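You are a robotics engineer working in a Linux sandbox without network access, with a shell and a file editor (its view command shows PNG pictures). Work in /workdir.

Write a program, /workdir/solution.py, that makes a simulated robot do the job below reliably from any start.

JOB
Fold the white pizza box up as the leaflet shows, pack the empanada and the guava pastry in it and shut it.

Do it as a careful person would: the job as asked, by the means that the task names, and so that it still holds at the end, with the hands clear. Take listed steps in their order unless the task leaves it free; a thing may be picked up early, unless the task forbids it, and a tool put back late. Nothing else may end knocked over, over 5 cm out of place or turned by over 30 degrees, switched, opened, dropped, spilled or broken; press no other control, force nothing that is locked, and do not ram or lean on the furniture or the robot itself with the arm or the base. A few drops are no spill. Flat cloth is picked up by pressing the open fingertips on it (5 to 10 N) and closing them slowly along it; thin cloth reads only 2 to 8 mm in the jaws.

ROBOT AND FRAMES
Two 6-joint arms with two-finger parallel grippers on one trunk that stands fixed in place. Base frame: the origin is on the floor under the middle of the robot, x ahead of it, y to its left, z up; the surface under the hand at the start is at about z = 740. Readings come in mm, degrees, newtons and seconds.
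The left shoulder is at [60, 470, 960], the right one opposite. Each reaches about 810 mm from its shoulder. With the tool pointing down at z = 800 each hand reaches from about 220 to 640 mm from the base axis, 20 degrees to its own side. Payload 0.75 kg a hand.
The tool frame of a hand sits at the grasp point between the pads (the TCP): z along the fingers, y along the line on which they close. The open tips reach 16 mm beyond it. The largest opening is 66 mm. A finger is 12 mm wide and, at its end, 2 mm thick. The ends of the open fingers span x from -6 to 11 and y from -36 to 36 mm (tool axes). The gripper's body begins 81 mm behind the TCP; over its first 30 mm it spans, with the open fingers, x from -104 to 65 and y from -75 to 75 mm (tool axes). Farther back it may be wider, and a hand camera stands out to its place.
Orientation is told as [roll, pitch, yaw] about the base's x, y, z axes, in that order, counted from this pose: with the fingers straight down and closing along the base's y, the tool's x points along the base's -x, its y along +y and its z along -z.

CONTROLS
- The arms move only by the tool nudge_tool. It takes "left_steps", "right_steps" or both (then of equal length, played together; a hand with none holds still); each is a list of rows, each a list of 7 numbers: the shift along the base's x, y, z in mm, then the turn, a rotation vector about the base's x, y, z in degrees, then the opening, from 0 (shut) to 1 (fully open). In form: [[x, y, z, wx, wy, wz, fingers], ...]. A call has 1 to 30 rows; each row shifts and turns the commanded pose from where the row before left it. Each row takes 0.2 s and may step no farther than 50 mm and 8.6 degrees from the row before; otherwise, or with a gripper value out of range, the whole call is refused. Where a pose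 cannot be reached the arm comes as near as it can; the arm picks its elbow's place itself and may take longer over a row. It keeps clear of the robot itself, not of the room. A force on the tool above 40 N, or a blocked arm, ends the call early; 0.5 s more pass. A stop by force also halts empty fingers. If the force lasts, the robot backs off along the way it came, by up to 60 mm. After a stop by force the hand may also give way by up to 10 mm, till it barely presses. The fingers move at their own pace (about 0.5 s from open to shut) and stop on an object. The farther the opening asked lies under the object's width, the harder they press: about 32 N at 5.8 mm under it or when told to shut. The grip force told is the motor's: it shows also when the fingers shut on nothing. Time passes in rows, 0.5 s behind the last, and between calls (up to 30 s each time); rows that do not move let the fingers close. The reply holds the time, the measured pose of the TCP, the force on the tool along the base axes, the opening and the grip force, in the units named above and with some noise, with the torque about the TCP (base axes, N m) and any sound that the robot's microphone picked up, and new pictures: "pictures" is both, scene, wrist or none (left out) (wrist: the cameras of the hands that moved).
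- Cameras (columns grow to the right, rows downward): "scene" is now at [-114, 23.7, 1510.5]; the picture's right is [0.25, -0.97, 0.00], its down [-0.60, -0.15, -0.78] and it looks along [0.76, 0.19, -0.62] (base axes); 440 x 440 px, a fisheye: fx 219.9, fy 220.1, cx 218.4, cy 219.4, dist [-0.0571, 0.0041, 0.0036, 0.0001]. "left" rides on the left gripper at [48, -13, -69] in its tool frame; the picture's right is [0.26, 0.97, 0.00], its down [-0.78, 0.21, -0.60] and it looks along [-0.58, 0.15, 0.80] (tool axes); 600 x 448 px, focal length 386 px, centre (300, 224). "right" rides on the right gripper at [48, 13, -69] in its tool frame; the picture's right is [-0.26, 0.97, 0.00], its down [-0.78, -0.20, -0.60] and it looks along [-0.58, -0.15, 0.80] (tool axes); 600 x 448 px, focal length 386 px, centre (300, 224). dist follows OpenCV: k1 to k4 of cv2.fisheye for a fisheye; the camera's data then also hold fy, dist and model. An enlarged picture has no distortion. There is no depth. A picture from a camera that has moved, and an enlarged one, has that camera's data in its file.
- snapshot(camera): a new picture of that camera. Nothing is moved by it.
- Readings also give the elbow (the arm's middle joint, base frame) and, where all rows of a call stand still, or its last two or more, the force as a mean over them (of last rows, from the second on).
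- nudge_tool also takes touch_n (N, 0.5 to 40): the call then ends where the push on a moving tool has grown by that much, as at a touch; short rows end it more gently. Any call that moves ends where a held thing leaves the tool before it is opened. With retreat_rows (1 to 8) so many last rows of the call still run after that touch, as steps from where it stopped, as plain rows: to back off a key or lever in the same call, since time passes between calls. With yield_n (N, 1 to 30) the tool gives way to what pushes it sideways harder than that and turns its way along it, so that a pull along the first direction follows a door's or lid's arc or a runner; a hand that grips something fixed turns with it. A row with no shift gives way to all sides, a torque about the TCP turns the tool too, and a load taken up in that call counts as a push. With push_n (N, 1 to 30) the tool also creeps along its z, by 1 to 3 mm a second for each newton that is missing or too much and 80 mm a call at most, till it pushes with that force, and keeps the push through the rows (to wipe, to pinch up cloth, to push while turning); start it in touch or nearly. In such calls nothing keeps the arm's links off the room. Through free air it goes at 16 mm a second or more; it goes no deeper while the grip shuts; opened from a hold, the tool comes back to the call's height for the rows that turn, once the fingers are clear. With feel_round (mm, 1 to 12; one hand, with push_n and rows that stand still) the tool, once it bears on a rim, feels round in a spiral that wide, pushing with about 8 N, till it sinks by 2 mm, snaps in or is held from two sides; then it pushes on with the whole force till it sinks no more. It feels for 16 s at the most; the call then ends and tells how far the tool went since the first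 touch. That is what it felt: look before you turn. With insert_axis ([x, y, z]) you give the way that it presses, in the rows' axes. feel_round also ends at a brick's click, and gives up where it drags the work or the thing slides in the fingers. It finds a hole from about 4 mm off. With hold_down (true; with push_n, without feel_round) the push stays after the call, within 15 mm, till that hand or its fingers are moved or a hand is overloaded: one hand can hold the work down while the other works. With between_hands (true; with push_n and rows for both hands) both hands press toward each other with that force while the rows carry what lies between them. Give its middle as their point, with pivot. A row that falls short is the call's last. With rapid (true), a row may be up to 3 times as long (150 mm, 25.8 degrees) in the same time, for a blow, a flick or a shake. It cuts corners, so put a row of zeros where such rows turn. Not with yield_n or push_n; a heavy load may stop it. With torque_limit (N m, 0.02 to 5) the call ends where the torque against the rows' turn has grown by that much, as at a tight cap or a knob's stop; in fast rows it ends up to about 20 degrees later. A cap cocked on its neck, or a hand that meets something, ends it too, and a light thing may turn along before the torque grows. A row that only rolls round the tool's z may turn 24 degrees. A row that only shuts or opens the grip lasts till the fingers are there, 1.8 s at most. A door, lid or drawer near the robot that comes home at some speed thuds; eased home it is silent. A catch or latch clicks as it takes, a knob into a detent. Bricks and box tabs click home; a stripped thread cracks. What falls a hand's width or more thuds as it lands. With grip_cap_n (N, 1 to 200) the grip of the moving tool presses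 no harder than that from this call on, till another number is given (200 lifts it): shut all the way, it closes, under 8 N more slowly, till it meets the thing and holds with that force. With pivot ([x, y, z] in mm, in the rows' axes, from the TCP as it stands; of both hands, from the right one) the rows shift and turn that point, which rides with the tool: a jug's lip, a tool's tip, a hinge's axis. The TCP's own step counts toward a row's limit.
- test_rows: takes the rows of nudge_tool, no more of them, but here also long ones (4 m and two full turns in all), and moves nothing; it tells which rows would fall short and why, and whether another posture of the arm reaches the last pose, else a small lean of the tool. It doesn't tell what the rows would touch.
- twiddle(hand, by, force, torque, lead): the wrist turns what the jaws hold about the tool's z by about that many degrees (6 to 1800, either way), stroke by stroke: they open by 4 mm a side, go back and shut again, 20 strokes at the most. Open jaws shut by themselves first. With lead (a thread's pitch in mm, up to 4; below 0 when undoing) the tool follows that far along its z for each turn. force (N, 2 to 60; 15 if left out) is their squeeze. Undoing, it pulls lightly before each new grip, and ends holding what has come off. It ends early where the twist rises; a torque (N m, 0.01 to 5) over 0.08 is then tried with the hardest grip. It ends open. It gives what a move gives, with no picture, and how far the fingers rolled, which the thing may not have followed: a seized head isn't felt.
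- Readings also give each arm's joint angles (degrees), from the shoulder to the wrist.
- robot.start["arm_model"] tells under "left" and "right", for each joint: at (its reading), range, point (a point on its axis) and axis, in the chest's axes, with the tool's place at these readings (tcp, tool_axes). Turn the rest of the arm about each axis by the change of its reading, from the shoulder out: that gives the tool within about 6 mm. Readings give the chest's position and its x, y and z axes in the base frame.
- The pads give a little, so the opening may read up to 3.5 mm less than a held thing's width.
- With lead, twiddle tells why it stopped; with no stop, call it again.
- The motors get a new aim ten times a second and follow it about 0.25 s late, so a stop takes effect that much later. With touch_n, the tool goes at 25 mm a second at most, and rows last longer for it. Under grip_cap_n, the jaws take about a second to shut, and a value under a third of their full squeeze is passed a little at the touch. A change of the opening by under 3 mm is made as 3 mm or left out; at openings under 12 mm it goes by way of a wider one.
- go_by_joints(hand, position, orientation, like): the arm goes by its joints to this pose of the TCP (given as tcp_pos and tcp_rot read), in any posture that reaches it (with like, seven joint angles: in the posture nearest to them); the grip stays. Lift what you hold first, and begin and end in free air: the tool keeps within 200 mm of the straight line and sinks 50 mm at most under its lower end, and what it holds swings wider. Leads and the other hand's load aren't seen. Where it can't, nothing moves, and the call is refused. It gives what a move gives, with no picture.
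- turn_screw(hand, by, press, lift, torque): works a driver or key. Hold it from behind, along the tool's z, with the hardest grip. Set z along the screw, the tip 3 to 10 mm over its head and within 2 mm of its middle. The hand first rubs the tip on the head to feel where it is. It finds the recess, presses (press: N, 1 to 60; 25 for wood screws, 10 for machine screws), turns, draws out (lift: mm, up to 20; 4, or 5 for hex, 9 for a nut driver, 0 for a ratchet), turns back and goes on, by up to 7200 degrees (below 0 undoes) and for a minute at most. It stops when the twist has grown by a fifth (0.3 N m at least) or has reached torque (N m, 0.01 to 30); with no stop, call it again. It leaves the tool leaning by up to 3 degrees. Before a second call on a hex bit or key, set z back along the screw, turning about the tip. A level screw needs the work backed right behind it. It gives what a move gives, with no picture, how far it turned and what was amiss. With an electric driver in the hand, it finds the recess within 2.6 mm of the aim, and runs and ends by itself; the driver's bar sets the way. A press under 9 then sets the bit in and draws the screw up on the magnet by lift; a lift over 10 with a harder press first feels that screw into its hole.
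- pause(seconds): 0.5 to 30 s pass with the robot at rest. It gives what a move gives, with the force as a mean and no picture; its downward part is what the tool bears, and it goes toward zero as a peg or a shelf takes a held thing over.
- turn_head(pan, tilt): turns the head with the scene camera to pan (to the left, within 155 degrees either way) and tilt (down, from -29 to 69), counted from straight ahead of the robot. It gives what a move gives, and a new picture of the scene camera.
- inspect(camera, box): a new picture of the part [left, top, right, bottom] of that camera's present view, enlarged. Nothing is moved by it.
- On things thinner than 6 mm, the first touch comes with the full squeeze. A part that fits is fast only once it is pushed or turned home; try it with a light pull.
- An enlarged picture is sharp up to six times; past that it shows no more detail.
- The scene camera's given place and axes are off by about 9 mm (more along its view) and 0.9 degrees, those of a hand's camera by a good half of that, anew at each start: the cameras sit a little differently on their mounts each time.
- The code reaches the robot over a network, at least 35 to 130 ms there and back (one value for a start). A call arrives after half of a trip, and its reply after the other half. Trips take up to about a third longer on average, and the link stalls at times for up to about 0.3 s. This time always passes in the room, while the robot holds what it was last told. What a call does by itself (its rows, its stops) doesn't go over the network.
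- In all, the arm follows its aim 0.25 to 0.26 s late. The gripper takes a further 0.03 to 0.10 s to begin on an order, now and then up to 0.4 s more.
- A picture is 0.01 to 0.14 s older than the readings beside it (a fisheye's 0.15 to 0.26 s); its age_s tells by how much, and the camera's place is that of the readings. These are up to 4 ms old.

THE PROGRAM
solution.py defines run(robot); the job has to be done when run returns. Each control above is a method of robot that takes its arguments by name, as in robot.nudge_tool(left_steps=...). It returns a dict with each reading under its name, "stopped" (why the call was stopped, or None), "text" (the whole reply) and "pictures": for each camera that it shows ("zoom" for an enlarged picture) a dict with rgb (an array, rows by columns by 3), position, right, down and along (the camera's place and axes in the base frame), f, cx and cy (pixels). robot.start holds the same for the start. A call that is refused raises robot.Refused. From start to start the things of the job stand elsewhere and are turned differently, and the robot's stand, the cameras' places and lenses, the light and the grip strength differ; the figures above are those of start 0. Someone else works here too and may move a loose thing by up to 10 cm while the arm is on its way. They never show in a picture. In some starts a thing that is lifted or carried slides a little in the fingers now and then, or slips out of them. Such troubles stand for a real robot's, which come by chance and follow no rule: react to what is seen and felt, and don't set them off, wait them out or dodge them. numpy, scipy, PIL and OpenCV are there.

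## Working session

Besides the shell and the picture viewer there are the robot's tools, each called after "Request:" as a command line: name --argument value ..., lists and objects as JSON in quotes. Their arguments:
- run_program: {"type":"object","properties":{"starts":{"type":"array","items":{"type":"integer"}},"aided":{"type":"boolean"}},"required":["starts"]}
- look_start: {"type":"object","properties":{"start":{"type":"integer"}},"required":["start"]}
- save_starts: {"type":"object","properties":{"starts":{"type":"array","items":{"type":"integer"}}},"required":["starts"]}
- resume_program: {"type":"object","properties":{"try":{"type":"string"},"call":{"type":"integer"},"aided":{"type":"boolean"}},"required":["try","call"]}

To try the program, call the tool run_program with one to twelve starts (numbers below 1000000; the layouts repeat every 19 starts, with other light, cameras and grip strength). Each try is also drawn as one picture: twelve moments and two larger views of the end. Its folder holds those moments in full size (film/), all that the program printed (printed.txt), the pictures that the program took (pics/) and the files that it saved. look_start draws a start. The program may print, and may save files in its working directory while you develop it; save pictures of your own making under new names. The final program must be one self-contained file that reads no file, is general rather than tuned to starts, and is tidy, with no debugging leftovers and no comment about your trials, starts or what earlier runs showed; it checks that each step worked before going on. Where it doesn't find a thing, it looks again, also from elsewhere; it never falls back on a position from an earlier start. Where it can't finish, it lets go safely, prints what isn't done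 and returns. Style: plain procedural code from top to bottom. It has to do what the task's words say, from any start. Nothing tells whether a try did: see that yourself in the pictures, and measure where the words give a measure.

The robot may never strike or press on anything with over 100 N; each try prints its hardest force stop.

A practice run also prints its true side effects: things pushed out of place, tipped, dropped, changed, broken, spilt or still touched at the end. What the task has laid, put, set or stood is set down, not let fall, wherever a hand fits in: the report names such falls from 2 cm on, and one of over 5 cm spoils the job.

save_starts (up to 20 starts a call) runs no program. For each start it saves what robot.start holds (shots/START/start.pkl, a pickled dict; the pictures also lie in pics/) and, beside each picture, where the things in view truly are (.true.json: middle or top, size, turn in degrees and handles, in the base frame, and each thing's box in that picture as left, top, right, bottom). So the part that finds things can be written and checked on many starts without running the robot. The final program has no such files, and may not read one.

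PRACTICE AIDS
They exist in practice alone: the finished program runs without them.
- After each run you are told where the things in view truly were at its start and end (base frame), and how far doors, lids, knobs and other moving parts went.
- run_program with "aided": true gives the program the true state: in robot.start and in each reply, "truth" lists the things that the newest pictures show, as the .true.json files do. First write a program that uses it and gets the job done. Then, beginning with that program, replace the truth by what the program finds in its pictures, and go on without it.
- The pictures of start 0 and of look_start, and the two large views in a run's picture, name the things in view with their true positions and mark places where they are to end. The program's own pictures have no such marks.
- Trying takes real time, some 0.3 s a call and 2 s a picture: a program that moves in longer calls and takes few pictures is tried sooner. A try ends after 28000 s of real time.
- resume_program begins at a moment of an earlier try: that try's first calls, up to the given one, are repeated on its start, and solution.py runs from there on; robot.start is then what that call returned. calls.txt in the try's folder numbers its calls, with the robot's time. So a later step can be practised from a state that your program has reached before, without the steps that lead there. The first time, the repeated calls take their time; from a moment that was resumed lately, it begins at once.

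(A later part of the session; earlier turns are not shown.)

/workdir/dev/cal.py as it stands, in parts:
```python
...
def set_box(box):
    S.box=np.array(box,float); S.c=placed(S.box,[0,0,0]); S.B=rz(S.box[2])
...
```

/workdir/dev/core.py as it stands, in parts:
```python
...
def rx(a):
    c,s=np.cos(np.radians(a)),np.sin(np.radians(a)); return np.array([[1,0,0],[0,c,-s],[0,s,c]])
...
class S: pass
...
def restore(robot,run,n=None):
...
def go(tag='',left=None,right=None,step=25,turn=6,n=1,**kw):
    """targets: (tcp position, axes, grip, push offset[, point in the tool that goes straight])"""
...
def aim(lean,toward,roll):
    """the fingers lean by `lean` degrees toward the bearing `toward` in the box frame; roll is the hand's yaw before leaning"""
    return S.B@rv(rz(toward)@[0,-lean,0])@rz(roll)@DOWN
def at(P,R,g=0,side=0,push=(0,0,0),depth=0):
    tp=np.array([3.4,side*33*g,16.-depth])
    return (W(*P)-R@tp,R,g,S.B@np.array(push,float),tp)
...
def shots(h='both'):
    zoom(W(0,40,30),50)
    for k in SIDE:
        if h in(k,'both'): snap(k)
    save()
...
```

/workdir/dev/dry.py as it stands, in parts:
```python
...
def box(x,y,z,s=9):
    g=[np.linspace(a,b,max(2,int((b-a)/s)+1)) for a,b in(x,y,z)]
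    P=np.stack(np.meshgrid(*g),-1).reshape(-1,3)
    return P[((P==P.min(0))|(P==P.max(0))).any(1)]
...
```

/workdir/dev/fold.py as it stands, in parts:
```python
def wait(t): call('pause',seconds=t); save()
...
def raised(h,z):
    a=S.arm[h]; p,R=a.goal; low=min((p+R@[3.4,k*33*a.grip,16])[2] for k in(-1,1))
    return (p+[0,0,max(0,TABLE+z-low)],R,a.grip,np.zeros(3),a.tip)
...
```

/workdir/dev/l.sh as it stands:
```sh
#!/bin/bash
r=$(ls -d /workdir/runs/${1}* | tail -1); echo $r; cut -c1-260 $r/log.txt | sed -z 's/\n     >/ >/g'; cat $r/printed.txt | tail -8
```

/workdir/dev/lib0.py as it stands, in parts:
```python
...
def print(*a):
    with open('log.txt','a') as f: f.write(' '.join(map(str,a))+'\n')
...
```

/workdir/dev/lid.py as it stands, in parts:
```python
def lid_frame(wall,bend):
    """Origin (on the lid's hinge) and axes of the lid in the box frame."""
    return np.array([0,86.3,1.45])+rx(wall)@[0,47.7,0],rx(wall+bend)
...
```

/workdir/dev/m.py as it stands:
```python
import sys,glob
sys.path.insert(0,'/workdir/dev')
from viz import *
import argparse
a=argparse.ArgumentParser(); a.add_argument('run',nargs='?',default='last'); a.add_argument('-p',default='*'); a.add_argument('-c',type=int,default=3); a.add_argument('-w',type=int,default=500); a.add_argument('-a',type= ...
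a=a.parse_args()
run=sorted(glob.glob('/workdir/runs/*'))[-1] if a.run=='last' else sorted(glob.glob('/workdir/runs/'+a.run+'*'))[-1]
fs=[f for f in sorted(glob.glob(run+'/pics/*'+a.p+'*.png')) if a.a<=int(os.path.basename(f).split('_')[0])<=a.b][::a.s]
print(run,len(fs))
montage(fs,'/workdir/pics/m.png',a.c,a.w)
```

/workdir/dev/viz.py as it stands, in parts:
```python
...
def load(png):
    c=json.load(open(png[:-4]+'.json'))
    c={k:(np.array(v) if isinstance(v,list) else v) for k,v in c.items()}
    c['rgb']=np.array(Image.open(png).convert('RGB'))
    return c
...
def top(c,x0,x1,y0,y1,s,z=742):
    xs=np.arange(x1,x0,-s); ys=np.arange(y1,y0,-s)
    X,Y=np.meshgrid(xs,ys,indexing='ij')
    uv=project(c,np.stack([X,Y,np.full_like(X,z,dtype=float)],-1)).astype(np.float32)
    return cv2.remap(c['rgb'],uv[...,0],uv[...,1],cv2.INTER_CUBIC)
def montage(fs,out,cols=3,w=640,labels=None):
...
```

Request:
resume_program --try "063_start9" --call 154 --aided true

```text
start 9: the program ran to its end; ended at 385 s after 21 calls; force stops 0; side effects: takeout lid is still touched; picture: runs/065_start9/film.png
truly, at the start (base frame, mm): white pizza box middle [366.0, 150.0, 741.0], turned -13.0 degrees; empanada middle [306.0, -184.0, 755.0], turned -84.0 degrees; white pizza box inside top [367.0, 152.0, 743.0], turned -13.0 degrees; guava pastry middle [406.0, -183.0, 755.0], turned -94.0 degrees; small baking sheet middle [356.0, -184.0, 744.0], turned -90.0 degrees; white pizza box inner wall middle [330.0, -11.0, 741.0], turned to 0.0 degrees (shut 90.0, open 0.0); white pizza box wall top middle [336.0, 16.0, 741.0], turned to -0.0 degrees (shut 90.0, open 0.0); white pizza box front wall middle [342.0, 42.0, 741.0], turned to -0.0 degrees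 (shut 90.0, open 0.0); white pizza box right front ear middle [444.0, 17.0, 741.0], turned to -0.0 degrees (shut 90.0, open 0.0); white pizza box left side middle [263.0, 174.0, 741.0], turned to 0.0 degrees (shut 90.0, open 0.0); white pizza box left front ear middle [239.0, 64.0, 741.0], turned to -0.0 degrees (shut 90.0, open 0.0); white pizza box back wall middle [391.0, 258.0, 741.0], turned to -0.0 degrees (shut 90.0, open 0.0); white pizza box right side middle [469.0, 127.0, 741.0], turned to 0.0 degrees (shut 90.0, open 0.0); white pizza box left back ear middle [288.0, 281.0, 741.0], turned to 0.0 degrees (shut 90.0, open 0.0); white pizza box right back ear middle [494.0, 235.0, 741.0], turned to 0.0 degrees (shut 90.0, open 0.0); white pizza box lid middle [414.0, 361.0, 741.0], turned to 0.0 degrees (shut 90.0, open 0.0)
truly, at the end (base frame, mm): white pizza box middle [334.0, 63.0, 741.0], turned 0.0 degrees; empanada middle [306.0, -184.0, 755.0], turned -84.0 degrees; white pizza box inside top [334.0, 65.0, 743.0], turned 0.0 degrees; guava pastry middle [406.0, -183.0, 755.0], turned -94.0 degrees; white pizza box lid middle [334.0, 145.0, 857.0], turned to 55.3 degrees (shut 90.0, open 0.0); white pizza box wall top middle [333.0, -21.0, 790.0], turned to 81.0 degrees (shut 90.0, open 0.0); white pizza box lid flap middle [334.0, 97.0, 940.0], turned to 45.1 degrees (shut 90.0, open 0.0); white pizza box inner wall middle [333.0, -17.0, 767.0], turned to 98.0 degrees (shut 90.0, open 0.0); white pizza box front wall middle [333.0, -24.0, 766.0], turned to 89.5 degrees (shut 90.0, open 0.0); white pizza box right lid wing middle [411.0, 126.0, 853.0], turned to 89.0 degrees (shut 90.0, open 0.0); white pizza box left lid wing middle [256.0, 127.0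, 853.0], turned to 87.9 degrees (shut 90.0, open 0.0); white pizza box back wall middle [334.0, 163.0, 762.0], turned to 56.6 degrees (shut 90.0, open 0.0); white pizza box right back ear middle [389.0, 146.0, 766.0], turned to 88.6 degrees (shut 90.0, open 0.0); white pizza box right side middle [416.0, 62.0, 766.0], turned to 88.8 degrees (shut 90.0, open 0.0); white pizza box left back ear middle [279.0, 147.0, 766.0], turned to 88.5 degrees (shut 90.0, open 0.0); white pizza box left side middle [252.0, 63.0, 766.0], turned to 89.3 degrees (shut 90.0, open 0.0)
truly, parts that move: white pizza box inner wall turns from 90 (shut) to 0 (open) degrees: 0 at the start, 0 to 98.1 on the way, 98 at the end; white pizza box wall top turns from 90 (shut) to 0 (open) degrees: -0 at the start, -0 to 81 on the way, 81 at the end; white pizza box front wall turns from 90 (shut) to 0 (open) degrees: -0 at the start, -0 to 89.5 on the way, 89.5 at the end; white pizza box right front ear turns from 90 (shut) to 0 (open) degrees: -0 at the start, -0 to -0 on the way, -0 at the end; white pizza box left side turns from 90 (shut) to 0 (open) degrees: 0 at the start, 0 to 89.5 on the way, 89.3 at the end; white pizza box left front ear turns from 90 (shut) to 0 (open) degrees: -0 at the start, -0 to 89.6 on the way, 89.6 at the end; white pizza box back wall turns from 90 (shut) to 0 (open) degrees: -0 at the start, -0 to 90.8 on the way, 56.6 at the end; white pizza box right side turns from 90 (shut) to 0 (open) degrees: 0 at the start, 0 to 88.9 on the way, 88.8 at the end
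```

```bash
cd /workdir; dev/l.sh ; python3 dev/m.py last -p zoom -c 5 -w 270
```

```text
/workdir/runs/065_start9
155 ease l at 1.6,41.3,81.8 err 1.6,-0.9,3.3 F 2,-2,4 w66/0 r304 
155 ease r at -1.1,-77.2,41.3 err -1.1,-2.2,-4.7 F 5,8,-5 w18/9 r453  > LID=55 box=(336,105,745,0,2)
156 open r at -0.0,-75.3,49.3 err -0.0,-0.3,1.3 F 7,8,-7 w30/0 r450  > LBE=90 LID=49 box=(336,100,741,0,0)
158 out r at -0.8,-85.7,136.5 err -0.8,-0.7,-0.1 F -6,-7,1 w0/25 r448 
160 tuck l at 2.4,34.0,70.3 err 2.4,0.8,2.3 F -0,6,0 w66/0 r324 
160 tuck r at 1.1,-76.0,75.0 err 1.1,-2.4,-2.0 F 2,0,2 w0/26 r452  > LID=64 FLAP=105 box=(337,99,741,0,0)
163 tuck l at 2.9,29.9,65.4 err 2.9,0.2,3.7 F -4,7,8 w66/0 r338 
163 tuck r at 0.8,-78.2,55.9 err 0.8,-2.7,-4.2 F 2,-1,1 w0/25 r450  > LID=71 FLAP=107 box=(337,98,741,0,0)
166 out r at 0.9,-124.4,102.5 err 0.9,0.6,2.5 F 6,7,-5 w0/26 r417  > FLAP=73 box=(336,97,741,0,0)
168 home l at 1.7,26.7,52.6 err 1.7,1.1,0.9 F -7,10,18 w66/1 r362  > LBE=97 LID=86 FLAP=28 > FLAP=24 box=(337,96,741,0,0)
172 off l at 0.3,25.7,150.7 err 0.3,0.1,0.5 F -1,0,-8 w66/0 r381  > LBE=88 BW=57 LID=55 FLAP=45 box=(334,63,741,0,0)
/workdir/runs/065_start9 10
```

View /workdir/pics/m.png

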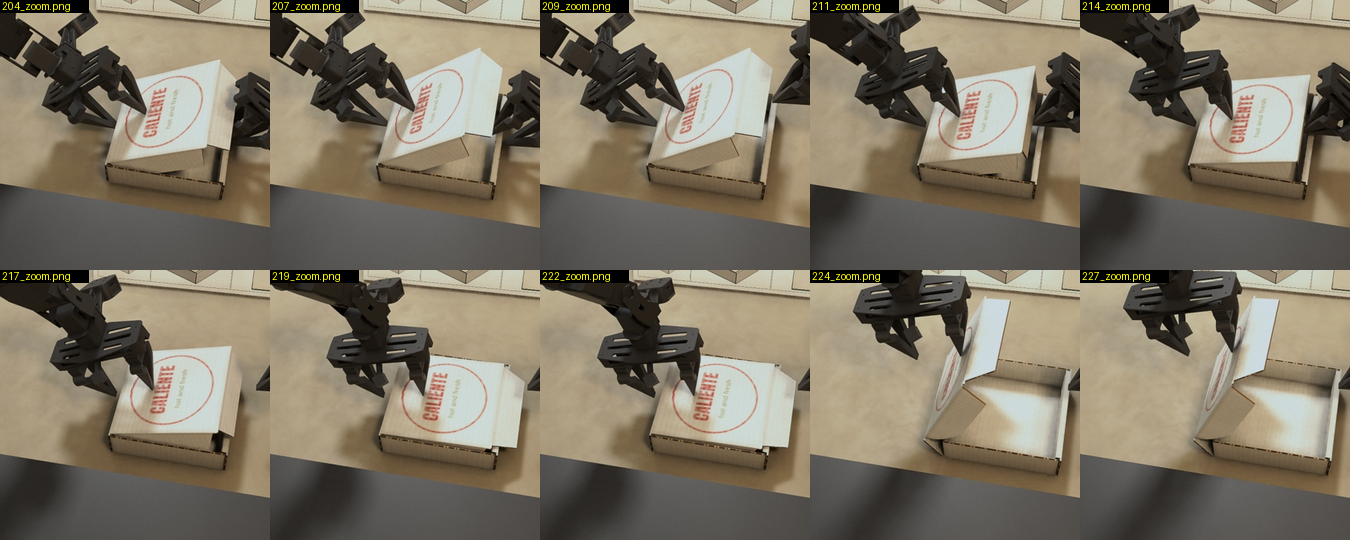

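```bash
cd /workdir/dev; cat > e6.py <<'EOF'
def main(robot):
    restore(robot,'065',165)
    b=S.box.copy(); b[1]=101; b[2]-=1; set_box(b)
    def on_lid(bend,along,force):
        o,A=lid_frame(90,bend); return at(o+A@[0,along,-2.5],aim(30,-90,0),1,-1,A[:,2]*force)
    def tuck(bend,flap,clear=0,w=20):
        o,A=lid_frame(90,bend); return at(o+A@([0,162,0]+rx(flap)@[0,w,-2.5-clear]),aim(45,90,0))
    go('tuck',step=5,right=[tuck(81,98,0,14)],left=[on_lid(82,50,6)]); shots('')
    go('out',step=14,right=[tuck(81,98,15,12),at((0,-125,100),aim(45,90,0))]); shots('')
    go('home',step=5,left=on_lid(90,50,12),rest=3); shots('')
    wait(5); shots('')
    go('off',step=3,left=raised('left',62)); shots('')
    go('off',step=10,left=raised('left',130)); shots('')
    wait(20); shots('')
EOF
./mk.sh core.py see.py cal.py model.py fold.py lid.py e6.py; python3 dry.py 650
```

```text
time 10.200000000000001
```

Request:
resume_program --try "065_start9" --call 165 --aided true

```text
start 9: the program ran to its end; ended at 389 s after 14 calls; force stops 0; side effects: none; picture: runs/066_start9/film.png
truly, at the start (base frame, mm): white pizza box middle [366.0, 150.0, 741.0], turned -13.0 degrees; empanada middle [306.0, -184.0, 755.0], turned -84.0 degrees; white pizza box inside top [367.0, 152.0, 743.0], turned -13.0 degrees; guava pastry middle [406.0, -183.0, 755.0], turned -94.0 degrees; small baking sheet middle [356.0, -184.0, 744.0], turned -90.0 degrees; white pizza box inner wall middle [330.0, -11.0, 741.0], turned to 0.0 degrees (shut 90.0, open 0.0); white pizza box wall top middle [336.0, 16.0, 741.0], turned to -0.0 degrees (shut 90.0, open 0.0); white pizza box front wall middle [342.0, 42.0, 741.0], turned to -0.0 degrees (shut 90.0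, open 0.0); white pizza box right front ear middle [444.0, 17.0, 741.0], turned to -0.0 degrees (shut 90.0, open 0.0); white pizza box left side middle [263.0, 174.0, 741.0], turned to 0.0 degrees (shut 90.0, open 0.0); white pizza box left front ear middle [239.0, 64.0, 741.0], turned to -0.0 degrees (shut 90.0, open 0.0); white pizza box back wall middle [391.0, 258.0, 741.0], turned to -0.0 degrees (shut 90.0, open 0.0); white pizza box right side middle [469.0, 127.0, 741.0], turned to 0.0 degrees (shut 90.0, open 0.0); white pizza box left back ear middle [288.0, 281.0, 741.0], turned to 0.0 degrees (shut 90.0, open 0.0); white pizza box right back ear middle [494.0, 235.0, 741.0], turned to 0.0 degrees (shut 90.0, open 0.0); white pizza box lid middle [414.0, 361.0, 741.0], turned to 0.0 degrees (shut 90.0, open 0.0)
truly, at the end (base frame, mm): white pizza box middle [333.0, 98.0, 741.0], turned 0.0 degrees; empanada middle [306.0, -184.0, 755.0], turned -84.0 degrees; guava pastry middle [406.0, -183.0, 755.0], turned -94.0 degrees; white pizza box wall top middle [333.0, 15.0, 790.0], turned to 81.0 degrees (shut 90.0, open 0.0); white pizza box front wall middle [333.0, 12.0, 766.0], turned to 89.5 degrees (shut 90.0, open 0.0); white pizza box inner wall middle [333.0, 19.0, 767.0], turned to 98.1 degrees (shut 90.0, open 0.0); white pizza box lid flap middle [333.0, 23.0, 763.0], turned to 86.6 degrees (shut 90.0, open 0.0); white pizza box left front ear middle [281.0, 15.0, 766.0], turned to 89.6 degrees (shut 90.0, open 0.0); white pizza box lid middle [333.0, 104.0, 786.0], turned to 93.4 degrees (shut 90.0, open 0.0); white pizza box back wall middle [334.0, 185.0, 766.0], turned to 88.9 degrees (shut 90.0, open 0.0); white pizza box left back ear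 middle [279.0, 182.0, 766.0], turned to 89.5 degrees (shut 90.0, open 0.0); white pizza box right lid wing middle [411.0, 102.0, 767.0], turned to 89.0 degrees (shut 90.0, open 0.0); white pizza box right side middle [415.0, 98.0, 766.0], turned to 89.8 degrees (shut 90.0, open 0.0); white pizza box left lid wing middle [256.0, 102.0, 767.0], turned to 87.9 degrees (shut 90.0, open 0.0); small baking sheet middle [356.0, -184.0, 744.0], turned -90.0 degrees; white pizza box left side middle [252.0, 99.0, 766.0], turned to 89.5 degrees (shut 90.0, open 0.0)
truly, parts that move: white pizza box inner wall turns from 90 (shut) to 0 (open) degrees: 0 at the start, 0 to 98.1 on the way, 98.1 at the end; white pizza box wall top turns from 90 (shut) to 0 (open) degrees: -0 at the start, -0 to 81 on the way, 81 at the end; white pizza box front wall turns from 90 (shut) to 0 (open) degrees: -0 at the start, -0 to 89.5 on the way, 89.5 at the end; white pizza box right front ear turns from 90 (shut) to 0 (open) degrees: -0 at the start, -0 to -0 on the way, -0 at the end; white pizza box left side turns from 90 (shut) to 0 (open) degrees: 0 at the start, 0 to 89.5 on the way, 89.5 at the end; white pizza box left front ear turns from 90 (shut) to 0 (open) degrees: -0 at the start, -0 to 89.6 on the way, 89.6 at the end; white pizza box back wall turns from 90 (shut) to 0 (open) degrees: -0 at the start, -0 to 90.6 on the way, 88.9 at the end; white pizza box right side turns from 90 (shut) to 0 (open) degrees: 0 at the start, 0 to 89.8 on the way, 89.8 at the end
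```

```bash
cd /workdir; dev/l.sh ; python3 dev/m.py last -p zoom -c 4 -w 320
```

```text
/workdir/runs/066_start9
166 tuck l at 0.1,38.9,54.5 err 0.1,1.8,-4.1 F 2,-2,6 w66/1 r337 
166 tuck r at 1.6,-77.4,62.1 err 1.6,-0.9,1.6 F 7,8,-6 w0/26 r440  > BW=90 LID=85 FLAP=93 box=(335,98,741,0,0) > LBE=90
168 out r at 0.4,-125.2,101.6 err 0.4,-0.2,1.6 F 6,7,-5 w0/26 r404  > LID=86 FLAP=93 box=(334,98,741,0,0)
170 home l at -1.4,38.7,47.0 err -1.4,2.4,-4.6 F -1,2,14 w66/0 r336  > RS=90 LBE=91 BW=90 LID=92 FLAP=88
174 off l at 1.5,36.9,96.2 err 1.5,0.6,1.2 F -1,0,-6 w66/0 r340  > LBE=90 BW=89 LID=93 FLAP=87 box=(333,98,741,0,0)
176 off l at -0.3,36.9,164.6 err -0.3,0.6,1.6 F -0,1,-6 w66/0 r355 
/workdir/runs/066_start9 7
```

View /workdir/pics/m.png

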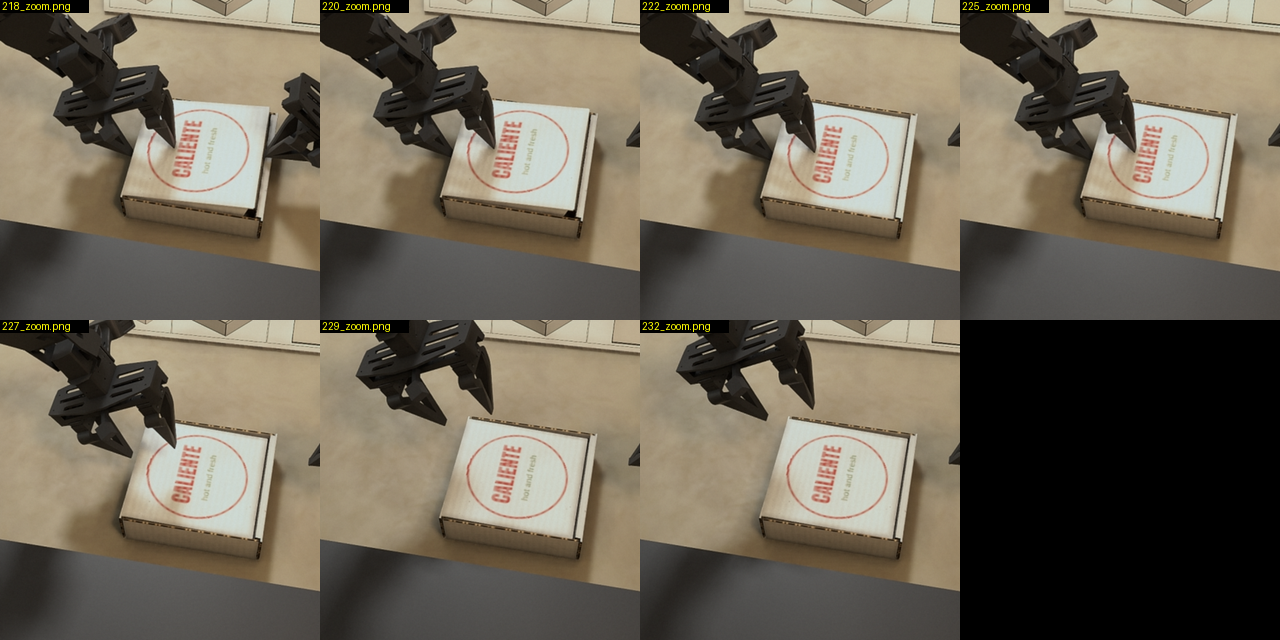

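```bash
cd /workdir; ls shots | tr '\n' ' '; python3 - <<'EOF'
import sys,glob,json
sys.path.insert(0,'dev')
from viz import *
ims=[];lab=[]
for k in range(19):
    c=load(f'shots/{k}/pics/000_scene.png'); ims.append(top(c,150,800,-480,700,3.6)); lab.append(str(k))
    T={t['name']:t for t in json.load(open(f'shots/{k}/pics/000_scene.true.json'))['things']}
    f=lambda n:(T[n]['centre'][:2],T[n]['yaw']) if n in T else None
    print(k,f('white pizza box'),f('small baking sheet'),f('empanada'),f('guava pastry'),f('pizza box leaflet'),T.get('pizza box leaflet',{}).get('size'))
montage(ims,'pics/m.png',4,328,lab)
EOF
```

```text
0 1 10 11 12 13 14 15 16 17 18 2 3 4 5 6 7 8 9 0 ([483.0, 73.0], -9.0) ([427.0, -235.0], -84.0) ([377.0, -240.0], -78.0) ([477.0, -230.0], -88.0) None None
1 ([360.0, 139.0], 0.0) ([356.0, -129.0], -92.0) ([306.0, -127.0], -86.0) ([406.0, -131.0], -96.0) None None
2 ([339.0, 140.0], -11.0) ([463.0, -194.0], -77.0) ([414.0, -205.0], -71.0) ([511.0, -183.0], -81.0) None None
3 ([281.0, 93.0], -1.0) ([392.0, -224.0], 96.0) ([441.0, -219.0], 102.0) ([342.0, -230.0], 92.0) ([627.0, 37.0], -91.0) [420.0, 193.0, 265.0]
4 ([292.0, 44.0], 35.0) ([381.0, -301.0], -71.0) ([334.0, -317.0], -65.0) ([428.0, -285.0], -75.0) ([629.0, 5.0], -92.0) [420.0, 193.0, 265.0]
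5 ([305.0, 177.0], 43.0) ([413.0, -185.0], 95.0) ([463.0, -180.0], 101.0) ([364.0, -189.0], 91.0) ([686.0, 86.0], -83.0) [420.0, 193.0, 265.0]
6 ([354.0, 127.0], 26.0) ([415.0, -194.0], -69.0) ([369.0, -212.0], -63.0) ([462.0, -176.0], -73.0) None None
7 ([339.0, 181.0], -19.0) None ([492.0, -68.0], 139.0) ([418.0, -136.0], 129.0) ([710.0, 271.0], -90.0) [420.0, 193.0, 265.0]
8 ([331.0, 32.0], -17.0) ([396.0, -253.0], 102.0) ([445.0, -243.0], 108.0) ([348.0, -264.0], 98.0) None None
9 ([366.0, 150.0], -13.0) ([356.0, -184.0], -90.0) ([306.0, -184.0], -84.0) ([406.0, -183.0], -94.0) None None
10 ([367.0, 1.0], 6.0) ([342.0, -313.0], 96.0) ([392.0, -307.0], 102.0) ([292.0, -318.0], 92.0) None None
11 ([260.0, 144.0], -3.0) ([348.0, -146.0], -90.0) ([298.0, -145.0], -84.0) ([398.0, -146.0], -94.0) ([613.0, 124.0], -87.0) [420.0, 193.0, 265.0]
12 ([401.0, 3.0], -3.0) ([441.0, -317.0], -83.0) ([391.0, -322.0], -77.0) ([490.0, -311.0], -87.0) None None
13 ([297.0, 134.0], 18.0) ([524.0, -199.0], -78.0) ([475.0, -210.0], -72.0) ([573.0, -189.0], -82.0) ([660.0, 212.0], -84.0) [420.0, 193.0, 265.0]
14 ([499.0, 170.0], -13.0) ([460.0, -142.0], -114.0) ([415.0, -122.0], -108.0) ([506.0, -162.0], -118.0) None None
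15 ([330.0, 35.0], 24.0) ([488.0, -257.0], -177.0) ([485.0, -207.0], -171.0) ([491.0, -307.0], 179.0) None None
16 ([435.0, 168.0], -38.0) ([386.0, -168.0], 1.0) ([387.0, -218.0], 7.0) ([385.0, -118.0], -3.0) None None
17 ([393.0, 127.0], -15.0) ([404.0, -195.0], 78.0) ([453.0, -205.0], 84.0) ([356.0, -184.0], 74.0) None None
18 ([351.0, 103.0], -34.0) None ([499.0, -194.0], -105.0) ([592.0, -230.0], -115.0) None None
```

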